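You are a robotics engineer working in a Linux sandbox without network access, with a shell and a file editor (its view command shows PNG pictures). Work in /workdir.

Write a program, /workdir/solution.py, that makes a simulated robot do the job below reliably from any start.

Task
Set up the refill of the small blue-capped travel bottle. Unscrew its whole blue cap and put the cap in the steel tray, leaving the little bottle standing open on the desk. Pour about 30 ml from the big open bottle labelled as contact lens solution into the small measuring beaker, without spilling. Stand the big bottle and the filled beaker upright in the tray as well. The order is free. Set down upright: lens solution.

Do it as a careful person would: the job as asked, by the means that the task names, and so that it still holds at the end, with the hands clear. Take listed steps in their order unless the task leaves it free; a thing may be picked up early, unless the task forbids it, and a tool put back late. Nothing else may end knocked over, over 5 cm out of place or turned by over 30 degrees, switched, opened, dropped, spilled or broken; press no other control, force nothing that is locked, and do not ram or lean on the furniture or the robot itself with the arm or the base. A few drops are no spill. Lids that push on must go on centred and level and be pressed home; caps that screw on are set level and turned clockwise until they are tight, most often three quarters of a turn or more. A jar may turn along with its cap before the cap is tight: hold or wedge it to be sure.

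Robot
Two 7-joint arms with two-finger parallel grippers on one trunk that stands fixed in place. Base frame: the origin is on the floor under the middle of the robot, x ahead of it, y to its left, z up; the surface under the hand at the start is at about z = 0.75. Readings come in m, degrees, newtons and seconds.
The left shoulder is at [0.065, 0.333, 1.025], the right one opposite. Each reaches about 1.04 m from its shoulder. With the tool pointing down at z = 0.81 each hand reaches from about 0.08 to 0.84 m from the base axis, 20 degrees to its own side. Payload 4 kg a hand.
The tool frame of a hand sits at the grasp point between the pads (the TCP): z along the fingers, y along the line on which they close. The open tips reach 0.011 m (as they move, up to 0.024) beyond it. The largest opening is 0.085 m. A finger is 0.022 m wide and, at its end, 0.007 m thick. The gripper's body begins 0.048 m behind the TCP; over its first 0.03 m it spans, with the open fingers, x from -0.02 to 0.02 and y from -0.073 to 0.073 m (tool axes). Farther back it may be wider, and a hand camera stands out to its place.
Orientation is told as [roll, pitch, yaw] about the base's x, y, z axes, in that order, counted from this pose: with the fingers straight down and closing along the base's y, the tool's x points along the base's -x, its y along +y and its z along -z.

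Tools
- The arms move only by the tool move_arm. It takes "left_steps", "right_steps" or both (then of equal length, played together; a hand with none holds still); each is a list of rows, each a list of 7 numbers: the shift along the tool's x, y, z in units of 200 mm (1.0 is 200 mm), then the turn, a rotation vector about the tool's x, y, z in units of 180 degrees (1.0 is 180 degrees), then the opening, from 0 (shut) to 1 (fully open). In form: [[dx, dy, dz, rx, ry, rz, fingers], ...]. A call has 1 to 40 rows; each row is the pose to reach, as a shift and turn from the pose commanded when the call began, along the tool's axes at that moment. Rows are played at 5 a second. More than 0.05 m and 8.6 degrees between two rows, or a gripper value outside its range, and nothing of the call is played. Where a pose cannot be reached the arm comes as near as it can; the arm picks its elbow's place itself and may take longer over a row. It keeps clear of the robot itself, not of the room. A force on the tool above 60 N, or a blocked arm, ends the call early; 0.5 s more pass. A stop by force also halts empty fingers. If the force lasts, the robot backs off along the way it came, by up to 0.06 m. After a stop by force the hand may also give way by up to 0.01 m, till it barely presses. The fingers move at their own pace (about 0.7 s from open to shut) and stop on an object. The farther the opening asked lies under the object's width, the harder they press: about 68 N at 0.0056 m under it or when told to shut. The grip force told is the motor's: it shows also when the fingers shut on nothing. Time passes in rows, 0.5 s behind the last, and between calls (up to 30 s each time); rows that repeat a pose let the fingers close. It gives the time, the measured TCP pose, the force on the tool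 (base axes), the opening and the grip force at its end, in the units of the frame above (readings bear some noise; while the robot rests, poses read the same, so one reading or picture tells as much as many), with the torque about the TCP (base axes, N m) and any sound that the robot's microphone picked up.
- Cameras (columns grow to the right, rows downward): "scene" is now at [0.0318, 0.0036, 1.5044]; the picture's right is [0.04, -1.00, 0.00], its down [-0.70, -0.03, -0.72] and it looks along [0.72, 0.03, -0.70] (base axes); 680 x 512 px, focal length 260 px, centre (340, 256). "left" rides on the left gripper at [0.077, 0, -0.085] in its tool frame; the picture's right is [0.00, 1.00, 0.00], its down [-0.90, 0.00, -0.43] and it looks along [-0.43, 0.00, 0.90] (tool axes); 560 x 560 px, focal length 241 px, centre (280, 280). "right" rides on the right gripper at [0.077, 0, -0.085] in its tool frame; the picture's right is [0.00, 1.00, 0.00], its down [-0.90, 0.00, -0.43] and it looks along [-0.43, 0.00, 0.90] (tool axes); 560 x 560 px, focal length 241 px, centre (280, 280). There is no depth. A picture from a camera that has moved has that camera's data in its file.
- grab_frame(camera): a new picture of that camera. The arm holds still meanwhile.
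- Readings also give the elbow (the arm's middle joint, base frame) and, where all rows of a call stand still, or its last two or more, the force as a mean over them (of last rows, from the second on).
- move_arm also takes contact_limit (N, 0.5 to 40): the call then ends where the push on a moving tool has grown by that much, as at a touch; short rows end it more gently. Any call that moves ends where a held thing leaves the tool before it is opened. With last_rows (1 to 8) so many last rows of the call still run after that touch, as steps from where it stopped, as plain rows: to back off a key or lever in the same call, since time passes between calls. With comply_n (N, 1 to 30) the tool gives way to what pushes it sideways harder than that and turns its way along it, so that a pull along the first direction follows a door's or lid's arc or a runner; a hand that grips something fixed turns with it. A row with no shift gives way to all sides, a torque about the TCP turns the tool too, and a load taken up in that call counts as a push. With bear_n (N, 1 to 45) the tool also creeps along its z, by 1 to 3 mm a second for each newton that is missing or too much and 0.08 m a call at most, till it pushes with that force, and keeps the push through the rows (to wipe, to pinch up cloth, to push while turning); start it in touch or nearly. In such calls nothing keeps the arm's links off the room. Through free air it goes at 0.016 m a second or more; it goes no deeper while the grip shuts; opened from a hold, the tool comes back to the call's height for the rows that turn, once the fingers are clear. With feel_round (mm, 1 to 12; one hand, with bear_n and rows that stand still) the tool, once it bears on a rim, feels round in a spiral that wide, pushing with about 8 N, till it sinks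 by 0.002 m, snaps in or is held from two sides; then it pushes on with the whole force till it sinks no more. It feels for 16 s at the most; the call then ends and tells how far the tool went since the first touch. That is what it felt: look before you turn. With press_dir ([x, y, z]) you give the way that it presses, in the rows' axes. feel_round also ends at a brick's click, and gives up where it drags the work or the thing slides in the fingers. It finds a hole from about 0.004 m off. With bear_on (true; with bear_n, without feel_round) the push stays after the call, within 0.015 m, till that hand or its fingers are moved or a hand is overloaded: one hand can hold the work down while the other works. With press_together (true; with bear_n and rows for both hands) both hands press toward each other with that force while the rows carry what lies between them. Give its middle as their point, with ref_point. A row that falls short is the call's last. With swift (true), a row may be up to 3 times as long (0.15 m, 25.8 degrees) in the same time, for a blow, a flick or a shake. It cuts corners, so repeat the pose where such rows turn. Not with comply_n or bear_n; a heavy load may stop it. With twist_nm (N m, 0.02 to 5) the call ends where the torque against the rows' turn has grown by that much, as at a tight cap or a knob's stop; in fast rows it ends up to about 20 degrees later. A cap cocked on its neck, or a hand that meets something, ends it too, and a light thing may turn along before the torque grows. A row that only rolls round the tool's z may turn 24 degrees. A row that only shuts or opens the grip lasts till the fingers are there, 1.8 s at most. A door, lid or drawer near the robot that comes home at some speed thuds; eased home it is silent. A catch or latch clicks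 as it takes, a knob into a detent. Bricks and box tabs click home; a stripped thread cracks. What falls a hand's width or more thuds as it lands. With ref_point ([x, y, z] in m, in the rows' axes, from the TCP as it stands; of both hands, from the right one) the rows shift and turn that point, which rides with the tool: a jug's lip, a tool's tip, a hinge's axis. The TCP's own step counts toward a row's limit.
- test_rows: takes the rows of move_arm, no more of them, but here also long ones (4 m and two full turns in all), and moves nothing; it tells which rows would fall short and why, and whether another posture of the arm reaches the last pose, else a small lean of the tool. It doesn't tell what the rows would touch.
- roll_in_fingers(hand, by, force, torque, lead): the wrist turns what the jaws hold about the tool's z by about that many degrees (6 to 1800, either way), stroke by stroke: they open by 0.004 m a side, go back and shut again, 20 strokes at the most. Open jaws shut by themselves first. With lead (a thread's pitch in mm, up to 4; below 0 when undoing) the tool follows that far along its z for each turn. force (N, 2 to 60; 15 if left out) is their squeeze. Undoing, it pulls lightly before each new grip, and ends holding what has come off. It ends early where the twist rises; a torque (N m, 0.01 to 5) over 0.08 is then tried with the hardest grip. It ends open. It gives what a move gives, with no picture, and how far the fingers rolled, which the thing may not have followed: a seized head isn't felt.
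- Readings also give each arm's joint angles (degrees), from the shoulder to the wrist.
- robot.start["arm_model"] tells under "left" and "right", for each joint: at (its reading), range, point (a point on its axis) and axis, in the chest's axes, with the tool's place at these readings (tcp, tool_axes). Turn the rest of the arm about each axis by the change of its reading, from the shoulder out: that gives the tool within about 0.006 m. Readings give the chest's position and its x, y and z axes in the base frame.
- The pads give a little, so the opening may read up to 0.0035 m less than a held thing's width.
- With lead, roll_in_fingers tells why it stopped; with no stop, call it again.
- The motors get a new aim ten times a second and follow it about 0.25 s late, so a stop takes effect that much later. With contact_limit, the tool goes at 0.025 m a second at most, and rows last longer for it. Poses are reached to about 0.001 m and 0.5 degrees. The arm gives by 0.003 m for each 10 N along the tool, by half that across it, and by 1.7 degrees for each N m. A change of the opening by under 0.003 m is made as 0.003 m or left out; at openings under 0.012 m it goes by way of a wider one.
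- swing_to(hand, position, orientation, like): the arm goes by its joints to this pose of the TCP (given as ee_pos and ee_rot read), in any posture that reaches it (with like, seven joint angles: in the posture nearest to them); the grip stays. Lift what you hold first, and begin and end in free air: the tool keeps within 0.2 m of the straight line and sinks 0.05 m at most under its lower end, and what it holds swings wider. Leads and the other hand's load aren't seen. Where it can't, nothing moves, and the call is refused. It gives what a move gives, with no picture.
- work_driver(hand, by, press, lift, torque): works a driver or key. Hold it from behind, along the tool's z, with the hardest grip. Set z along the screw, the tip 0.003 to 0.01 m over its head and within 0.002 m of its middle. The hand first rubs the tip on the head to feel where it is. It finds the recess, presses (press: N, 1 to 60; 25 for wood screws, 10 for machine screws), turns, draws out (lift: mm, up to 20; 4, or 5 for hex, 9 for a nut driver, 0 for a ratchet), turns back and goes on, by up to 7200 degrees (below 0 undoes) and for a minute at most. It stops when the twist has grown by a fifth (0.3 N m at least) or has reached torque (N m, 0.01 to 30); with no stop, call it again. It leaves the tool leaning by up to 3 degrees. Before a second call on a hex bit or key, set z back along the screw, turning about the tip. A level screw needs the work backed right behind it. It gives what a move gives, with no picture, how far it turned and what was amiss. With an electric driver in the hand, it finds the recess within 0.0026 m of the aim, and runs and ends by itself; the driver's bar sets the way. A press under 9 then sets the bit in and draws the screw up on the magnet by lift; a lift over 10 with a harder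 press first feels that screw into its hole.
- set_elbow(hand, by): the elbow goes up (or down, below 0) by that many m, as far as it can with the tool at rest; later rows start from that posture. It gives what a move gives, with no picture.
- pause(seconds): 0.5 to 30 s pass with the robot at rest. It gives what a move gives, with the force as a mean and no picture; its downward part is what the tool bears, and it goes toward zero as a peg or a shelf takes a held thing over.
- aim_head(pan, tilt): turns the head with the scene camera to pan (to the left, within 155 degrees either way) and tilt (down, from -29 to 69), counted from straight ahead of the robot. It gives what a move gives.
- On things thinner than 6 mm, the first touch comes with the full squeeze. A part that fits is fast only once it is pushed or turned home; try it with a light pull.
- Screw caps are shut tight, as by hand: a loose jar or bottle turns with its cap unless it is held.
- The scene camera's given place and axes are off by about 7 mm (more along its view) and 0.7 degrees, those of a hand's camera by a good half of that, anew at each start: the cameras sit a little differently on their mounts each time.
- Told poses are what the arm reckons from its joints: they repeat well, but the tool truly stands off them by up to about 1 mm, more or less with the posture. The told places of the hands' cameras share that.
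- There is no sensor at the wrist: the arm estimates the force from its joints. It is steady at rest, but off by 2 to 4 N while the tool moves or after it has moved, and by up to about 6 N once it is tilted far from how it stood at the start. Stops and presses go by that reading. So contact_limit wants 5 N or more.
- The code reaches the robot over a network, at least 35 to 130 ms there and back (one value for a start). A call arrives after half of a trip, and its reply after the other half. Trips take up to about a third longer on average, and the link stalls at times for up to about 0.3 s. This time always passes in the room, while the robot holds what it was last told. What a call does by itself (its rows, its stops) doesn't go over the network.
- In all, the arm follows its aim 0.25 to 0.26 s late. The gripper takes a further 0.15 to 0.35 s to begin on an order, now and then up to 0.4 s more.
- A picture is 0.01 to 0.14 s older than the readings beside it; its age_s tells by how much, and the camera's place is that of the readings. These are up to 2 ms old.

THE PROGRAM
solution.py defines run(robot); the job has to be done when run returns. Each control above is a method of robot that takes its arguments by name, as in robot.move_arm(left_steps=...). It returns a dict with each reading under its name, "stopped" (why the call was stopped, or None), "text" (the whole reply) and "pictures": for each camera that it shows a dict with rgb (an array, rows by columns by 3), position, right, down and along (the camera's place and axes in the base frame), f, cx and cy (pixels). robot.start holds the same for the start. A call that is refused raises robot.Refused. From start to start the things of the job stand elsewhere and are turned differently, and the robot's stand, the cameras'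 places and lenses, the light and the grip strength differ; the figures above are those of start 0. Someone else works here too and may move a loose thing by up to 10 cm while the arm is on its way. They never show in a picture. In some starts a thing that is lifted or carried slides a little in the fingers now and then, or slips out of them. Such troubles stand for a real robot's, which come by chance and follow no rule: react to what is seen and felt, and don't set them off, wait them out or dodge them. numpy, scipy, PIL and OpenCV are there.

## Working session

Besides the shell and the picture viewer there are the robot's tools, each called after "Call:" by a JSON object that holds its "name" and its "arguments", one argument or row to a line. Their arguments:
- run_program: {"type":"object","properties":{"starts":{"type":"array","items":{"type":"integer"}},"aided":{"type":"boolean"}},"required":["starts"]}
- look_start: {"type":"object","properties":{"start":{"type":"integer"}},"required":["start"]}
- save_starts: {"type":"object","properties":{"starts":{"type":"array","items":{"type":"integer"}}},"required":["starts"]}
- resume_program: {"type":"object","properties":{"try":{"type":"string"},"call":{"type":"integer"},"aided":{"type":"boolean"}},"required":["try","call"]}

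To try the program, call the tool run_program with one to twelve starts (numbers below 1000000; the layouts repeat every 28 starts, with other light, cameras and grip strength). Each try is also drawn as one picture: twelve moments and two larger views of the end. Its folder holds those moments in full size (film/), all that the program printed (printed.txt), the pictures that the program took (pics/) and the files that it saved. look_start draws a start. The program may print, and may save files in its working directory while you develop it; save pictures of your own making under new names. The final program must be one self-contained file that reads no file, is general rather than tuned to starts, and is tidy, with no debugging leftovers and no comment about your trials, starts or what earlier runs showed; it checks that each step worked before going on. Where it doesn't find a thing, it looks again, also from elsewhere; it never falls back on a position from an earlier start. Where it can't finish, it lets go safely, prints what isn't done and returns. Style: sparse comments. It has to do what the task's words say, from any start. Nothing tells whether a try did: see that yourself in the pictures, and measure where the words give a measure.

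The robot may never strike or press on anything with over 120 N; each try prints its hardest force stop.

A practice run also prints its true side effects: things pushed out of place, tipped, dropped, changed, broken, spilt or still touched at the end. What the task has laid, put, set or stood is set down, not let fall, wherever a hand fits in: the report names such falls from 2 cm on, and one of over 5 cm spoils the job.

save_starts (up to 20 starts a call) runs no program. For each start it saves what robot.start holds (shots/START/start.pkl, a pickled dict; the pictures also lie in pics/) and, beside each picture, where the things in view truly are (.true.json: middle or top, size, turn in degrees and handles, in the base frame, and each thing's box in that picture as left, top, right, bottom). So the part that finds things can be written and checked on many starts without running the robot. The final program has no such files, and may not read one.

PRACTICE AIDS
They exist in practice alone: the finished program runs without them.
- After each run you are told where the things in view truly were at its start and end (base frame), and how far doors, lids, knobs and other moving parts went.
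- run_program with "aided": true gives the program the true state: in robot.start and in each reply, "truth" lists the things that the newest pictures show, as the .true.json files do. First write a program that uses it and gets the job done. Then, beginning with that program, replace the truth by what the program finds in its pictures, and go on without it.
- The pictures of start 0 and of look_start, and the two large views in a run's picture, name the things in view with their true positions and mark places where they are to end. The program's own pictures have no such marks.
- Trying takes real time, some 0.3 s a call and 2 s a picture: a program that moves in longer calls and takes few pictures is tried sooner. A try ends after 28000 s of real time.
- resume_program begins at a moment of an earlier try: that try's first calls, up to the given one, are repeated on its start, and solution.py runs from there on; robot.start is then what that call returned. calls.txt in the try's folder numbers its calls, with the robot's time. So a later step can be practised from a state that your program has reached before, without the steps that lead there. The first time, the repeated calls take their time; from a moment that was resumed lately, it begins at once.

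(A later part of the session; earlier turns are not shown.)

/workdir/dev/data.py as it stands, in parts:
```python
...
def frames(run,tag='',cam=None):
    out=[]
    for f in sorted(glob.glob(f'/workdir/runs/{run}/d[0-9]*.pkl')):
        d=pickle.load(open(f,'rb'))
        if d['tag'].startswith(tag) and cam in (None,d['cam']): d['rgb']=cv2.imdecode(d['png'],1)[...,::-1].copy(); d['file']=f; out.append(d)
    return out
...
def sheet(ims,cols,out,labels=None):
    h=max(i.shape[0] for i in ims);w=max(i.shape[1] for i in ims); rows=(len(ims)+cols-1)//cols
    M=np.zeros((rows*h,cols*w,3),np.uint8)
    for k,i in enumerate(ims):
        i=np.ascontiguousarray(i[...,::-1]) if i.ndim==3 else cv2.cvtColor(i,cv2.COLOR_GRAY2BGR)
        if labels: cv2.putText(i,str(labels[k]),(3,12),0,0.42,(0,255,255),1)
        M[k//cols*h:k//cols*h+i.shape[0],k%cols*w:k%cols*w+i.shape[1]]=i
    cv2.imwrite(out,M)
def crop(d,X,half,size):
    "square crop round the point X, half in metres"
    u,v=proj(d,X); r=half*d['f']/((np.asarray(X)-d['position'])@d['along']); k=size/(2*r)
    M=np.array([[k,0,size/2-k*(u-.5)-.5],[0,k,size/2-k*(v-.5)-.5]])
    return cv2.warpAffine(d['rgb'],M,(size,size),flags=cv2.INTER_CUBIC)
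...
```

```bash
cd /workdir; for s in 0 1 2 3 5 6 7; do echo "== $s"; sed -n '/DROPPED/,$p' runs/021_start$s/log.txt | grep -E "DROPPED|find cap|find vial|look|^DO|grip|down|TROUBLE" | sed -E 's/\[[0-9]+ . [0-9]+s\] //g' | cut -c1-120 | head -22; done; cd dev; cat > s3.py <<'E'
from data import *
ims=[];lab=[]
for s in (0,3,6,1,2,5,7):
    fr=frames(f'021_start{s}')
    c=[d for d in fr if d['tag'].startswith('look') and 'vial' in d['things']]
    d=[x for x in fr if x['tag'].startswith('views_of')]
    for d in (d[:1] or c[:1])+[fr[-1] if s in (0,3,6) else c[-1]]:
        P=d['truth']['blue-capped travel bottle']['centre'] if s in (0,3,6) else np.append(d['things']['cap'][0][:2],0.76)
        ims.append(crop(d,P,0.07,260)); lab.append(f"{s} {d['file'][-7:-4]} {d['tag']}")
sheet(ims,6,'/workdir/v/a.png',lab)
E
python3 s3.py
```

```text
== 0
DROPPED 0.012
TROUBLE the cap has slipped out of the fingers
down stopped in row 9 (left hand): the force on the tool changed by as much [ 0.001 -0.    -0.001] [-0.2, 3.8, 0.4] 0.02
find vial 0.008 False [0.821 0.203 0.75  0.   ] [0.743 0.28  0.683] 0.713
find cap 0.008 False [0.455 0.082 0.753 0.   ] [0.075 0.013 0.144] 0.11
find cap None False [0.397 0.229 0.753 0.   ] [0.372 0.572 0.563] 0.568
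find vial None False [0.826 0.206 0.75  0.   ] [0.785 0.83  0.887 0.683] 0.858
find vial None True [  0.85    0.21    0.75  195.136] [0.342 0.638 0.432 0.673] 0.655
find cap None False [0.859 0.22  0.75  0.   ] [0.51  0.808 0.736 0.139] 0.772
== 1
DROPPED 0.018
TROUBLE the cap has slipped out of the fingers
down stopped in row 9 (left hand): the force on the tool changed by as much [ 0.     0.    -0.002] [-0.9, -0.2, 1.5] 0.0
find vial 0.008 False [0.872 0.151 0.75  0.   ] [0.967 0.652 0.968] 0.968
find cap 0.008 False [0.53  0.023 0.753 0.   ] [0.041 0.037 0.12 ] 0.081
find cap None False [0.559 0.    0.753 0.   ] [0.912 0.939 0.865] 0.926
find vial None False [0.875 0.152 0.75  0.   ] [0.955 0.916 0.81  0.93 ] 0.942
find vial None True [  0.895   0.156   0.75  190.77 ] [0.312 0.598 0.383 0.931] 0.765
DO put cap
  look cap [0.005 0.001 0.   ] 0.52
find cap 0.008 False [0.56  0.001 0.753 0.   ] [0.973 0.857] 0.915
  look cap [0.004 0.001 0.   ] 0.949
grip cap 0.023 52.0 [1.1, 0.7, 1.2]
down stopped in row 8 (left hand): the force on the tool changed by as much [-0.     0.     0.001] [0.3, 0.0, 1.6] 0.023
  look cap [-0.009  0.006  0.   ] 0.823
find vial 0.008 False [0.872 0.151 0.75  0.   ] [0.995 0.685 0.955] 0.975
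find cap 0.008 False [0.471 0.006 0.753 0.   ] [0.896 0.978 1.084] 1.031
== 2
DROPPED 0.025
TROUBLE the cap has slipped out of the fingers
down stopped in row 10 (left hand): the force on the tool changed by as muc [ 0.    -0.001 -0.001] [-2.3, 2.3, -0.5] 0.0
find vial 0.008 False [0.835 0.046 0.75  0.   ] [1.011 0.691 0.695] 0.853
find cap 0.008 False [0.491 0.13  0.75  0.   ] [0.374 0.997 1.117] 1.057
find vial None False [0.837 0.045 0.75  0.   ] [1.068 1.017 0.958 0.688] 1.042
find vial None True [ 0.743 -0.129  0.75  88.627] [0.639 0.52  0.597 0.586] 0.618
DO put cap
  look cap [0.002 0.001 0.   ] 0.971
  look cap [ 0.001 -0.001  0.   ] 0.983
grip cap 0.023 54.4 [-0.7, 1.2, -0.9]
down stopped in row 7 (left hand): the force on the tool changed by as much [-0.    -0.001  0.001] [-0.8, -0.6, -0.4] 0.
  look cap [0.002 0.005 0.   ] 1.027
find vial 0.008 False [0.836 0.046 0.75  0.   ] [1.003 0.642 0.707] 0.855
find cap 0.008 False [ 0.434 -0.098  0.753  0.   ] [0.895 0.079 1.103] 0.999
== 3
DROPPED 0.035
TROUBLE the cap has slipped out of the fingers
down stopped in row 10 (left hand): the force on the tool changed by as muc [ 0.    -0.    -0.002] [0.7, 0.1, 1.3] 0.027
find vial 0.008 False [0.868 0.153 0.75  0.   ] [0.816 0.774 0.768] 0.795
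find cap 0.008 False [0.505 0.022 0.753 0.   ] [0.034 0.015 0.272] 0.153
find cap None False [0.442 0.17  0.753 0.   ] [0.322 0.577 0.614] 0.596
find vial None False [0.869 0.15  0.75  0.   ] [0.843 0.871 0.801 0.809] 0.857
find vial None True [ 0.895  0.155  0.75  11.725] [0.356 0.594 0.394 0.724] 0.659
find cap None False [0.901 0.142 0.75  0.   ] [0.712 0.753 0.144 0.177] 0.732
== 5
DROPPED carry
TROUBLE the right hand did not get there (left the tool)
down stopped in row 10 (left hand): the force on the tool changed by as muc [ 0.     0.    -0.002] [2.6, 0.5, -0.7] 0.02
find vial 0.008 False [ 0.831 -0.003  0.75   0.   ] [0.988 0.747 0.918] 0.953
find cap 0.008 False [ 0.463 -0.001  0.753  0.   ] [0.029 0.074 0.154] 0.114
find cap None False [ 0.466 -0.211  0.753  0.   ] [0.953 0.945 0.621] 0.949
find vial None False [ 0.83  -0.004  0.75   0.   ] [1.008 0.972 0.858 0.917] 0.99
find vial None True [  0.722  -0.068   0.75  267.427] [0.476 0.437 0.566 0.566] 0.566
DO put cap
  look cap [0.001 0.001 0.   ] 0.83
  look cap [-0.001  0.002  0.   ] 0.957
grip cap 0.023 56.5 [0.9, -0.8, 1.5]
down stopped in row 7 (left hand): the force on the tool changed by as much [ 0.    -0.     0.001] [-0.6, -1.5, 0.1] 0.0
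  look cap [ 0.002 -0.001  0.   ] 0.875
find vial 0.008 False [ 0.831 -0.004  0.75   0.   ] [0.974 0.778 0.944] 0.959
find cap 0.008 False [ 0.426 -0.159  0.753  0.   ] [1.023 0.343 0.834] 0.929
== 6
DROPPED 0.015
TROUBLE the cap has slipped out of the fingers
down stopped in row 10 (left hand): the force on the tool changed by as muc [ 0.001  0.    -0.001] [2.5, -0.9, 0.0] 0.02
find vial 0.008 False [0.828 0.119 0.75  0.   ] [0.805 0.907 0.686] 0.856
find cap 0.008 False [ 0.47  -0.022  0.753  0.   ] [0.052 0.09  0.069] 0.08
find cap None False [0.398 0.134 0.753 0.   ] [0.05  0.684 0.506] 0.595
find vial None False [0.827 0.117 0.75  0.   ] [0.906 0.801 0.828 0.71 ] 0.867
find vial None True [ 0.851  0.123  0.75  14.334] [0.405 0.599 0.449 0.669] 0.634
find cap None False [0.86  0.128 0.75  0.   ] [0.169 0.818 0.715 0.151] 0.767
== 7
DROPPED carry
TROUBLE the right hand did not get there (left the tool)
find vial 0.008 False [0.822 0.126 0.75  0.   ] [0.05  0.35  0.086] 0.218
find cap 0.008 False [ 0.447 -0.033  0.753  0.   ] [0.051 0.048 0.706] 0.378
find cap None False [ 0.436 -0.041  0.753  0.   ] [0.942 0.951 1.034] 0.993
find vial None False [0.698 0.088 0.75  0.   ] [0.361 0.912 0.568 0.91 ] 0.911
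find vial None True [  0.714   0.087   0.75  196.512] [1.099 1.099 1.002 1.091] 1.099
DO put cap
  look cap [-0.002 -0.001  0.   ] 1.02
  look cap [ 0.001 -0.001  0.   ] 1.087
grip cap 0.023 58.9 [0.1, 1.2, 1.8]
down stopped in row 8 (left hand): the force on the tool changed by as much [ 0.    -0.001  0.   ] [-0.6, 1.7, -0.9] 0.0
  look cap [-0.  0.  0.] 1.096
find vial 0.008 True [  0.714   0.089   0.75  195.911] [1.104 0.875 1.102] 1.103
find cap 0.008 False [ 0.426 -0.01   0.753  0.   ] [0.935 0.962 1.012] 0.987
DO put vial
  look vial [ 0.003 -0.005  0.   ] 1.136
  look vial [0.002 0.002 0.   ] 1.053
grip travel 0.028 58.5 [-0.3, -0.3, 1.1]
down  [ 0.002  0.001 -0.003] [-3.7, -1.8, 6.9] 0.028
  look vial [-0.  0.  0.] 1.057
find vial 0.008 False [0.828 0.133 0.75  0.   ] [1.023 0.733 0.962] 0.993
```

View /workdir/v/a.png

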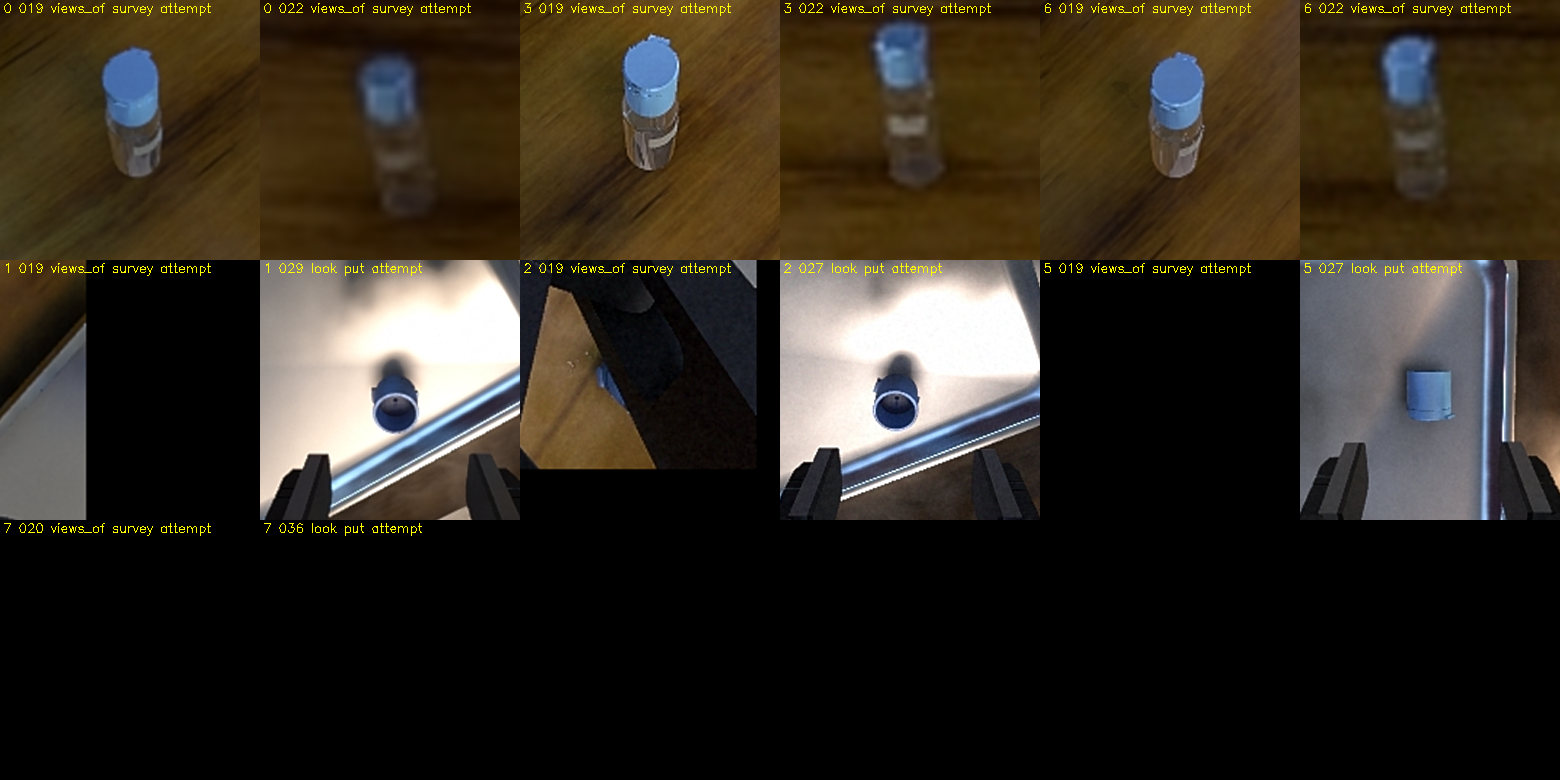

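```bash
cd /workdir; ls; wc -l src/*; cat build.sh; cat dev/ed.py
```

```text
__pycache__
build.sh
dev
mont.py
pics
runs
shots
solution.py
src
src_015
src_old
start0
tab.py
v
  473 src/a_core.py
  516 src/b_see.py
  243 src/c_plan.py
  345 src/d_job.py
 1577 total
#!/bin/bash
cd /workdir
if [ "$1" = dev ]; then cat src/a_core.py src/b_see.py src/c_plan.py src/d_job.py dev/hooks.py $2 > solution.py
else cat src/a_core.py src/b_see.py src/c_plan.py src/d_job.py | grep -v "note(" > solution.py; fi
python3 -m py_compile solution.py && wc -l solution.py
A,B,C,D='a_core.py','b_see.py','c_plan.py','d_job.py'
def sub(f,a,b):
    p='/workdir/src/'+f; s=open(p).read(); assert s.count(a)==1,(f,a,s.count(a)); open(p,'w').write(s.replace(a,b))
def cut(f,a,z,b):
    p='/workdir/src/'+f; s=open(p).read(); assert s.count(a)==1,(f,a); i=s.index(a); j=s.index(z,i) if z else len(s); open(p,'w').write(s[:i]+b+s[j:])
```

```bash
cd /workdir; cat src/a_core.py
```

```text
"""Sets up the refill of the travel bottle: cap off, 30 ml into the beaker, all into the tray."""
import collections
import copy
import functools
import itertools
import warnings

import cv2
import numpy as np
from scipy import ndimage
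from scipy.spatial.transform import Rotation

DESK = 0.75
TRAY_FLOOR, TRAY_RIM, TRAY_HALVES = DESK + 0.003, DESK + 0.018, (0.135, 0.085)
FULL_GAP = 0.085
TRAVEL_HEIGHT = 1.06
UP = np.array([0.0, 0.0, 1.0])
TOOL_DOWN = np.diag([-1.0, 1.0, -1.0])
HAND_CAMERA = np.array([0.077, 0.0, -0.085])
REST = np.array([-26.0, -12.0, 1.0, 116.0, -50.0, 52.0, 76.0])

# Hulls as upright cylinders: (shift along the thing's long side, radius, top).
# The travel bottle is called vial once its cap is off.
HULLS = {
    "bottle": [(-0.02, 0.025, 0.172), (0.02, 0.025, 0.172), (0.0, 0.02, 0.184), (0.0, 0.014, 0.212)],
    "beaker": [(0.0, 0.025, 0.062)],
    "travel": [(0.0, 0.014, 0.09)],
    "vial": [(0.0, 0.014, 0.08)],
    "cap": [(0.0, 0.014, 0.026)],
}
# What can be stood up again after a fall: how high the middle of its bottom lies then, and its tilt.
FALLEN = {"beaker": (0.0203, 85.6), "travel": (0.014, 90.0), "vial": (0.014, 90.0)}


class Trouble(Exception):
    """A step did not work."""


def vec(*values):
    return np.array(values, float)


def heading(az):
    return vec(np.cos(np.radians(az)), np.sin(np.radians(az)), 0.0)


def bearing(v):
    return float(np.degrees(np.arctan2(v[1], v[0])))


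def wrap(angle, period=360.0):
    return (angle + period / 2) % period - period / 2


def turn(axis, degrees):
    return Rotation.from_rotvec(np.asarray(axis, float) * np.radians(degrees)).as_matrix()


def aim(az, dip):
    """Tool axes for fingers that point along az and dip under the level, with the camera on top."""
    c, s, h = np.cos(np.radians(dip)), np.sin(np.radians(dip)), heading(az)
    return np.column_stack([h * s + UP * c, vec(h[1], -h[0], 0.0), h * c - UP * s])


def backed(pose, back=0.0, up=0.0):
    return pose[0] - pose[1][:, 2] * back + UP * up, pose[1]


def raised(pose, height=TRAVEL_HEIGHT):
    return backed(pose, up=max(0.0, height - pose[0][2]))


def step_between(start, goal):
    """The shift and the rotation vector from one pose to another, in the axes of the first."""
    return (goal[0] - start[0]) @ start[1], Rotation.from_matrix(start[1].T @ goal[1]).as_rotvec()


def between(start, goal, stride, twist):
    """Evenly spaced poses after start and up to goal."""
    (p, R), (shift, spin) = start, step_between(start, goal)
    n = int(max(np.linalg.norm(shift) / stride, np.degrees(np.linalg.norm(spin)) / twist)) + 1
    return [(p + R @ shift * k / n, R @ Rotation.from_rotvec(spin * k / n).as_matrix()) for k in range(1, n + 1)]


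class Thing:
    """The point of the floor under a thing's middle, and the bearing of its long side or, if it lies, of its top."""

    def __init__(self, kind, foot, yaw=0.0, lying=False):
        self.kind, self.foot, self.yaw, self.lying = kind, np.array(foot, float), float(yaw), lying
        self.height = HULLS[kind][-1][2]
        self.bottom, self.axes = self.foot, np.column_stack([heading(yaw), heading(yaw + 90), UP])
        if lying:
            rise, tilt = FALLEN[kind]
            self.bottom = self.foot - heading(yaw) * self.height / 2 + UP * rise
            self.axes = self.axes @ turn((0, 1, 0), tilt)

    def cylinders(self):
        if self.lying:
            return [(x, y, radius, z + radius) for x, y, z, radius in self.balls()]
        return [(*(self.foot + heading(self.yaw) * shift)[:2], radius, self.foot[2] + top)
                for shift, radius, top in HULLS[self.kind]]

    def balls(self):
        out = []
        for shift, radius, top in HULLS[self.kind]:
            low = radius if shift or len(HULLS[self.kind]) == 1 else top - radius
            for z in np.linspace(low, top - radius, 1 + int(np.ceil(abs(top - radius - low) / 0.035))):
                out.append((*(self.bottom + self.axes @ (shift, 0, z)), radius))
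        return np.array(out)


def hand_balls(gap):
    """Balls (x, y, z, radius) round fingers, gripper, cameras and wrist, in the tool frame."""
    half = gap / 2
    paired = [(0.005, half + 0.004, 0.01, 0.007), (-0.005, half + 0.004, 0.01, 0.007),
              (0, half + 0.006, -0.01, 0.012), (0, half + 0.011, -0.035, 0.016),
              (0, 0.04 + 0.24 * gap, -0.05, 0.013), (0, 0.046 + 0.1 * gap, -0.078, 0.017),
              (0, 0.02, -0.078, 0.024), (0.058, 0.022, -0.16, 0.028)]
    middle = [(0.08, 0, -0.097, 0.022), (-0.038, 0, -0.091, 0.02), (-0.038, 0, -0.119, 0.02), (0, 0, -0.115, 0.04),
              (0, 0, -0.16, 0.047), (0, 0, -0.21, 0.048), (0, 0, -0.26, 0.05), (0, 0, -0.31, 0.075)]
    return np.array(paired + [(x, -y, z, r) for x, y, z, r in paired] + middle)


def placed(balls, p, R):
    """Balls given in the tool frame, for a batch of tool poses."""
    centres = p[:, None] + balls[..., :3] @ R.transpose(0, 2, 1)
    return np.concatenate([centres, np.broadcast_to(balls[..., 3:], centres.shape[:2] + (1,))], 2)


def in_tool(balls, pose):
    return np.column_stack([(balls[:, :3] - pose[0]) @ pose[1], balls[:, 3]])


class Chain:
    """Kinematics of one arm, for batches of joint angles in degrees."""

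    def __init__(self, model, chest):
        self.at = np.array(model["at"])
        self.low, self.high = np.array(model["range"]).T
        self.point = np.array(model["point"]) + chest
        self.axis = np.array(model["axis"]) / np.linalg.norm(model["axis"], axis=1)[:, None]
        self.tcp = np.array(model["tcp"]) + chest
        self.tool = Rotation.from_matrix(np.array(model["tool_axes"]).T).as_matrix()
        self.cross = np.cross(np.eye(3), self.axis[:, None])
        tcp, self.upright, points, axes = (v[0] for v in self.forward(np.zeros((1, 7))))
        self.signs = np.sign(axes.sum(1))
        self.shoulder = points[1]
        self.upper, self.fore, self.wrist = np.diff([points[1, 2], points[3, 2], points[5, 2], tcp[2]])

    def forward(self, Q):
        a = np.radians(Q - self.at)[..., None, None]
        turns = np.eye(3) + np.sin(a) * self.cross + (1 - np.cos(a)) * (self.cross @ self.cross)
        R, t, points, axes = np.tile(np.eye(3), (len(Q), 1, 1)), np.zeros((len(Q), 3)), [], []
        for i in range(7):
            points.append(R @ self.point[i] + t)
            axes.append(R @ self.axis[i])
            R = R @ turns[:, i]
            t = points[-1] - R @ self.point[i]
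        return R @ self.tcp + t, R @ self.tool, np.stack(points, 1), np.stack(axes, 1)

    def follow(self, Q, p, R, rounds=2):
        """The least joint motion to a nearby pose, as the arm makes it; also the error left."""
        for k in range(rounds + 1):
            now, axes_now, points, axes = self.forward(Q)
            E = R @ axes_now.transpose(0, 2, 1)
            miss = np.concatenate([p - now, (E[:, [2, 0, 1], [1, 2, 0]] - E[:, [1, 2, 0], [2, 0, 1]]) / 2], 1)
            if k == rounds:
                return Q, np.linalg.norm(miss * [1, 1, 1, 0.2, 0.2, 0.2], axis=1)
            J = np.concatenate([np.cross(axes, now[:, None] - points), axes], 2)
            damped = J.transpose(0, 2, 1) @ J + 1e-4 * np.eye(6)
            Q = Q + np.degrees(J @ np.linalg.solve(damped, miss[..., None]))[..., 0]

    def postures(self, p, R):
        """Joint angles that reach each pose, for a fan of elbow places, and the poses' numbers."""
        swivels = np.radians(np.arange(-80, 81, 20))
        index, swivel = np.repeat(np.arange(len(p)), len(swivels)), np.tile(swivels, len(p))[:, None]
        p, R = p[index], R[index]
        reach = p - R[:, :, 2] * self.wrist - self.shoulder
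        far = np.linalg.norm(reach, axis=1, keepdims=True)
        line = reach / far
        side = np.cross(UP, line)
        side /= np.linalg.norm(side, axis=1, keepdims=True)
        out = np.cross(line, side) * np.cos(swivel) + side * np.sin(swivel)
        cos = np.clip((self.upper ** 2 + far ** 2 - self.fore ** 2) / (2 * self.upper * far), -0.999, 0.999)
        upper = line * cos + out * np.sqrt(1 - cos ** 2)
        fold = line * np.sqrt(1 - cos ** 2) - out * cos
        bend = np.arccos(np.clip((far ** 2 - self.upper ** 2 - self.fore ** 2) / (2 * self.upper * self.fore), -1, 1))
        first = Rotation.from_matrix(np.stack([fold, np.cross(upper, fold), upper], 2))
        rest = (first * Rotation.from_rotvec(bend * [0, 1, 0])).inv() * Rotation.from_matrix(R @ self.upright.T)
        with warnings.catch_warnings():
            warnings.simplefilter("ignore")
            Q = np.column_stack([first.as_euler("ZYZ", True), np.degrees(bend), rest.as_euler("ZYZ", True)])
        for joints in (slice(0, 3), slice(4, 7)):
            other = Q.copy()
            other[:, joints] = Q[:, joints] * [1, -1, 1] + [180, 0, 180]
            Q, index, p, R = (np.concatenate(v) for v in ((Q, other), (index, index), (p, p), (R, R)))
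        Q = wrap(Q) * self.signs
        keep = (self.slack(Q) > 0) & (np.abs(Q[:, 0]) < 115) & (np.abs(Q[:, 2]) < 135)
        Q, miss = self.follow(Q[keep], p[keep], R[keep], 4)
        good = (miss < 0.001) & (self.slack(Q) > 3)
        return Q[good], index[keep][good]

    def slack(self, Q):
        return np.minimum(np.minimum(Q - self.low, self.high - Q).min(1), Q[:, 3] - 10)

    def balls(self, Q, gap):
        p, R, points, _ = self.forward(Q)
        links = [(3, 5, 0.7, 0.052), (3, 5, 0.35, 0.055), (3, 5, 0.0, 0.085), (1, 3, 0.7, 0.06), (1, 3, 0.4, 0.06)]
        arm = [np.column_stack([points[:, a] + (points[:, b] - points[:, a]) * t, np.full(len(Q), r)])
               for a, b, t, r in links]
        return np.concatenate([placed(hand_balls(gap), p, R), np.stack(arm, 1)], 1)


class Relief:
    """Distances to the walls and to what lies about, from a map of heights over the desk."""

    def __init__(self, grid, heights):
        self.origin, self.step = grid[0, 0], 2 * (grid[1, 0, 0] - grid[0, 0, 0])
        heights = ndimage.maximum_filter(heights, 2)[::2, ::2, None]
        self.field = np.float32(ndimage.distance_transform_edt(np.arange(0, 0.36, self.step) >= heights, self.step))

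    def distance(self, points):
        cells = np.clip(np.int32((points - self.origin) / self.step + 0.5), 0, np.array(self.field.shape) - 1)
        return self.field[cells[..., 0], cells[..., 1], cells[..., 2]]


def beyond_rim(tray, x, y):
    """How far points lie outside the rim of a tray, given as its middle and its bearing."""
    (cx, cy), (c, s, _) = tray[0], heading(tray[1])
    along, across = (x - cx) * c + (y - cy) * s, (y - cy) * c - (x - cx) * s
    return np.maximum(np.abs(along) - TRAY_HALVES[0], np.abs(across) - TRAY_HALVES[1])


class Room:
    """What an arm has to keep clear of: the trunk, a relief, the tray, upright cylinders and the other arm's balls."""

    def __init__(self, relief, tray, cylinders, other):
        self.relief, self.tray, self.cylinders, self.other = relief, tray, cylinders, other

    def clearance(self, balls, load=False):
        """The least gap. Desk and tray are well known, so less of it is asked there, and none for a load."""
        x, y, z, r = np.moveaxis(balls.astype(np.float32), -1, 0)
        room = np.minimum(self.relief.distance(balls[..., :3]), np.maximum(x - 0.16, z - 0.92))
        room = np.minimum(room, np.hypot(x, y) - 0.15)
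        if not load:
            room = np.minimum(room, z - DESK + 0.015)
        if self.tray and not load:
            near = z - r < TRAY_RIM + 0.02
            away = np.hypot(beyond_rim(self.tray, x[near], y[near]) + 0.003, np.maximum(z[near] - TRAY_RIM + 0.003, 0))
            room[near] = np.minimum(room[near], r[near] + 2.5 * (away - 0.003 - r[near]))
        for cx, cy, radius, top in self.cylinders:
            near = z - r < top + 0.05
            aside, above = np.hypot(x[near] - cx, y[near] - cy) - radius, z[near] - top
            away = np.where((aside > 0) & (above > 0), np.hypot(aside, above), np.maximum(aside, above))
            room[near] = np.minimum(room[near], away)
        box = [(v.min() - 0.15, v.max() + 0.15) for v in (x, y, z)]
        for *centre, radius in self.other:
            if all(low < c < high for c, (low, high) in zip(centre, box)):
                away = np.sqrt((x - centre[0]) ** 2 + (y - centre[1]) ** 2 + (z - centre[2]) ** 2)
                room = np.minimum(room, away - radius - 0.005)
        return (room - r).min(-1)


class Route:
    """Poses that a hand passes in straight lines, what they cost, and notes for whoever walks them."""

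    def __init__(self, poses, cost=0.0, load=None, **notes):
        self.poses, self.cost, self.load = poses, cost, load
        self.__dict__.update(notes)


class Hold:
    """A thing in the fingers: its place in the tool frame, how far off that it is seen, and the way it came."""

    def __init__(self, thing, grasp, opening, watched=False):
        self.thing, self.opening, self.watched, self.trail = thing, opening, watched, [grasp]
        self.foot, self.axes = (thing.bottom - grasp[0]) @ grasp[1], grasp[1].T @ thing.axes
        self.balls, self.offset, self.first_offset = in_tool(thing.balls(), grasp), np.zeros(3), np.zeros(3)

    def corrected(self, pose):
        return pose[0] - pose[1] @ self.offset, pose[1]


def crowding(clearance):
    return 6.0 * np.clip(1 - clearance / 0.03, 0, None) ** 2


def straining(slack):
    return 2.0 * np.clip(1 - slack / 20.0, 0, None) ** 2


class Hand:
    """One arm: its readings, its moves and the choice among routes."""

    def __init__(self, robot, readings, name):
        self.robot, self.readings, self.name = robot, readings, name
        self.chain = Chain(readings["arm_model"][name], np.array(readings["chest position"]))
        self.opening = min(self.gap, FULL_GAP)
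        self.hold = None

    @property
    def gap(self):
        return self.readings[self.name + "_finger_gap"]

    @property
    def joints(self):
        return np.array(self.readings[self.name + "_joint angles"])

    @property
    def pose(self):
        axes = Rotation.from_euler("xyz", self.readings[self.name + "_ee_rot"], degrees=True).as_matrix()
        return np.array(self.readings[self.name + "_ee_pos"]), axes @ TOOL_DOWN

    def is_empty(self):
        return self.gap < 0.012

    def holds(self):
        return bool(self.hold) and not self.is_empty()

    def balls(self):
        balls = self.chain.balls(self.joints[None], self.gap)[0]
        if not self.hold:
            return balls
        p, R = self.pose
        return np.concatenate([balls, placed(self.hold.balls, p[None], R[None])[0]])

    def play(self, steps, **options):
        """Plays (shift, rotation vector) steps in the tool's axes; returns why it stopped early, or None."""
        rows = [[*map(float, shift / 0.2), *map(float, spin / np.pi), self.opening / FULL_GAP] for shift, spin in steps]
        self.readings.update(self.robot.move_arm(**{self.name + "_steps": rows}, **options))
        return self.readings["stopped"]

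    def move(self, poses, stride=0.03, twist=6.0, linger=0, **options):
        """Goes through the poses in straight lines; returns why it stopped early, or None."""
        at = self.pose
        rows = [row for leg in zip([at] + poses, poses) for row in between(*leg, stride, twist)] + poses[-1:] * linger
        while rows:
            steps = (step_between(at, row) for row in rows[:40])
            steps = list(itertools.takewhile(lambda step: np.linalg.norm(step[1]) < 2.8, steps))
            if self.play(steps, **options):
                return self.readings["stopped"]
            at, rows = rows[len(steps) - 1], rows[len(steps):]
        return None

    def trace(self, start, rows):
        """Plays the poses as they lie from start, beginning wherever the tool was last told to be."""
        if self.play([step_between(start, row) for row in rows]):
            raise Trouble(f"the {self.name} hand was stopped: {self.readings['stopped']}")

    def go(self, poses, **options):
        """Like move, but a stop or a missed goal is a trouble."""
        stopped = self.move(poses, **options)
        if not stopped and self.misses(poses[-1]) > 0.0015:
            stopped = self.move(poses[-1:], linger=1)
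        if stopped or self.misses(poses[-1]) > 0.008:
            raise Trouble(f"the {self.name} hand did not get there ({stopped or 'out of reach'})")

    def misses(self, pose):
        shift, spin = step_between(self.pose, pose)
        return max(np.linalg.norm(shift), 0.1 * np.linalg.norm(spin))

    def fingers(self, opening):
        self.opening = min(max(opening, 0.0), FULL_GAP)
        self.play([(np.zeros(3), np.zeros(3))] * 2)

    def swing(self, goal):
        """Goes along the straight line in joint space, in parts short enough to stay on it."""
        start = self.joints
        parts = int(np.ceil((np.abs(goal - start) * [1, 1, 1, 1, 0.8, 0.8, 0.4]).max() / 50 + 1e-6))
        for k in range(1, parts + 1):
            joints = start + (goal - start) * k / parts
            p, R, _, _ = self.chain.forward(joints[None])
            with warnings.catch_warnings():
                warnings.simplefilter("ignore")
                angles = Rotation.from_matrix(R[0] @ TOOL_DOWN).as_euler("xyz", degrees=True)
            try:
                self.readings.update(self.robot.swing_to(hand=self.name, position=p[0].tolist(),
                                                         orientation=angles.tolist(), like=joints.tolist()))
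            except self.robot.Refused as refusal:
                if k == parts:
                    raise Trouble(f"the {self.name} arm could not swing: {refusal}")
                continue
            if self.readings["stopped"]:
                raise Trouble(f"the {self.name} arm was stopped: {self.readings['stopped']}")

    def swing_clearance(self, start, goals, room):
        steps = np.linspace(0.08, 1, 13)
        return np.min([room.clearance(self.chain.balls(start + (goals - start) * t, FULL_GAP)) for t in steps], 0)

    def reach(self, goal, room):
        """Swings to these joint angles, by a detour where the straight line is not clear."""
        start = self.joints
        if np.abs(goal - start).max() < 2:
            return
        detours = np.random.default_rng(0).normal(size=(400, 7)) * np.linspace(0, 45, 400)[:, None]
        vias = np.clip((start + goal) / 2 + detours, self.chain.low + 8, self.chain.high - 8)
        clear = np.minimum(self.swing_clearance(start, vias, room), self.swing_clearance(goal, vias, room))
        ends = room.clearance(self.chain.balls(np.array([start, goal]), FULL_GAP)).min()
        best = np.argmin(np.abs(detours).max(1) / 30 + 100 * np.clip(min(ends, 0.04) - clear, 0, None))
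        if clear[best] < min(ends - 0.005, 0.005):
            raise Trouble(f"there is no free way for the {self.name} arm")
        for joints in [vias[best]] * bool(best) + [goal]:
            self.swing(joints)

    def rank(self, routes, legs, start=None):
        """The routes that can be walked, the best first, each with the joint angles along it.

        legs gives (room, finger gap, loaded) for the way to each pose. Without start, the posture at the
        first pose is chosen too.
        """
        p = np.array([[pose[0] for pose in route.poses] for route in routes])
        R = np.array([[pose[1] for pose in route.poses] for route in routes])
        loads = np.array([route.load for route in routes]) if routes[0].load is not None else None
        if start is None:
            Q, which = self.chain.postures(p[:, 0], R[:, 0])
        else:
            Q, which = np.tile(start, (len(routes), 1)), np.arange(len(routes))
        trail = Q[:, None]
        clear, slack, effort = np.full(len(Q), 1.0), np.full(len(Q), 90.0), np.zeros(len(Q))
        for leg, (room, gap, loaded) in enumerate(legs):
            before = max(leg - 1, 0)
            spins = Rotation.from_matrix(R[:, before].transpose(0, 2, 1) @ R[:, leg]).as_rotvec()
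            shifts = p[:, leg] - p[:, before]
            n = int(max(np.linalg.norm(shifts, axis=1).max() / 0.04, np.linalg.norm(spins, axis=1).max() / 0.2)) + 1
            for t in np.arange(1, n + 1) / n:
                if not len(Q):
                    return []
                at = (p[:, before] + shifts * t)[which]
                axes = (R[:, before] @ Rotation.from_rotvec(spins * t).as_matrix())[which]
                new, miss = self.chain.follow(Q, at, axes)
                jump = np.abs(new - Q).max(1)
                clear = np.minimum(clear, room.clearance(self.chain.balls(new, gap)))
                if loaded:
                    clear = np.minimum(clear, room.clearance(placed(loads[which], at, axes), load=True))
                slack = np.minimum(slack, self.chain.slack(new))
                effort += jump / 400 + np.clip(jump - 15, 0, None) / 10
                alive = (miss < 0.003) & (clear > 0.002) & (slack > 3) & (jump < 35)
                Q, which, trail, clear, slack, effort = (v[alive] for v in (new, which, trail, clear, slack, effort))
            trail = np.concatenate([trail, Q[:, None]], 1)
        cost = np.array([route.cost for route in routes])[which] + crowding(clear) + straining(slack) + effort
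        if start is None:
            cost += np.abs(trail[:, 0] - self.joints).max(1) / 400
        return [Route(**{**vars(routes[which[k]]), "cost": cost[k], "joints": trail[k, 1:], "hand": self})
                for k in np.argsort(cost)[:300]]

    def choose(self, routes, legs, swing_room=None):
        """The cheapest route, or None. With swing_room the arm may first swing to any posture."""
        if not routes:
            return None
        bound = np.zeros(len(routes))
        for leg, (room, gap, _) in enumerate(legs):
            poses = np.array([np.append(route.poses[leg][0], route.poses[leg][1]) for route in routes])
            _, first, inverse = np.unique(poses.round(4), axis=0, return_index=True, return_inverse=True)
            Q, which = self.chain.postures(poses[first, :3], poses[first, 3:].reshape(-1, 3, 3))
            least = np.full(len(first), np.inf)
            if len(Q):
                clear = room.clearance(self.chain.balls(Q, gap))
                cost = crowding(clear) + straining(self.chain.slack(Q))
                np.minimum.at(least, which, np.where(clear > 0, cost, np.inf))
            bound = np.maximum(bound, least[inverse.ravel()])
        bound += [route.cost for route in routes]
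        order, best = [k for k in np.argsort(bound, kind="stable") if np.isfinite(bound[k])], None
        for at in range(0, min(len(order), 1500), 50):
            if best and best.cost < bound[order[at]] + 1.5 + at / 150:
                break
            ranked = self.rank([routes[k] for k in order[at:at + 50]], legs, None if swing_room else self.joints)
            if ranked and swing_room:
                clear = self.swing_clearance(self.joints, np.array([route.joints[0] for route in ranked]), swing_room)
                for route, room_left in zip(ranked, clear):
                    route.cost += crowding(room_left - 0.01)
                ranked = [route for route, room_left in zip(ranked, clear) if room_left > 0.01]
            best = min(ranked + [best] * bool(best), key=lambda route: route.cost, default=None)
        return best
```

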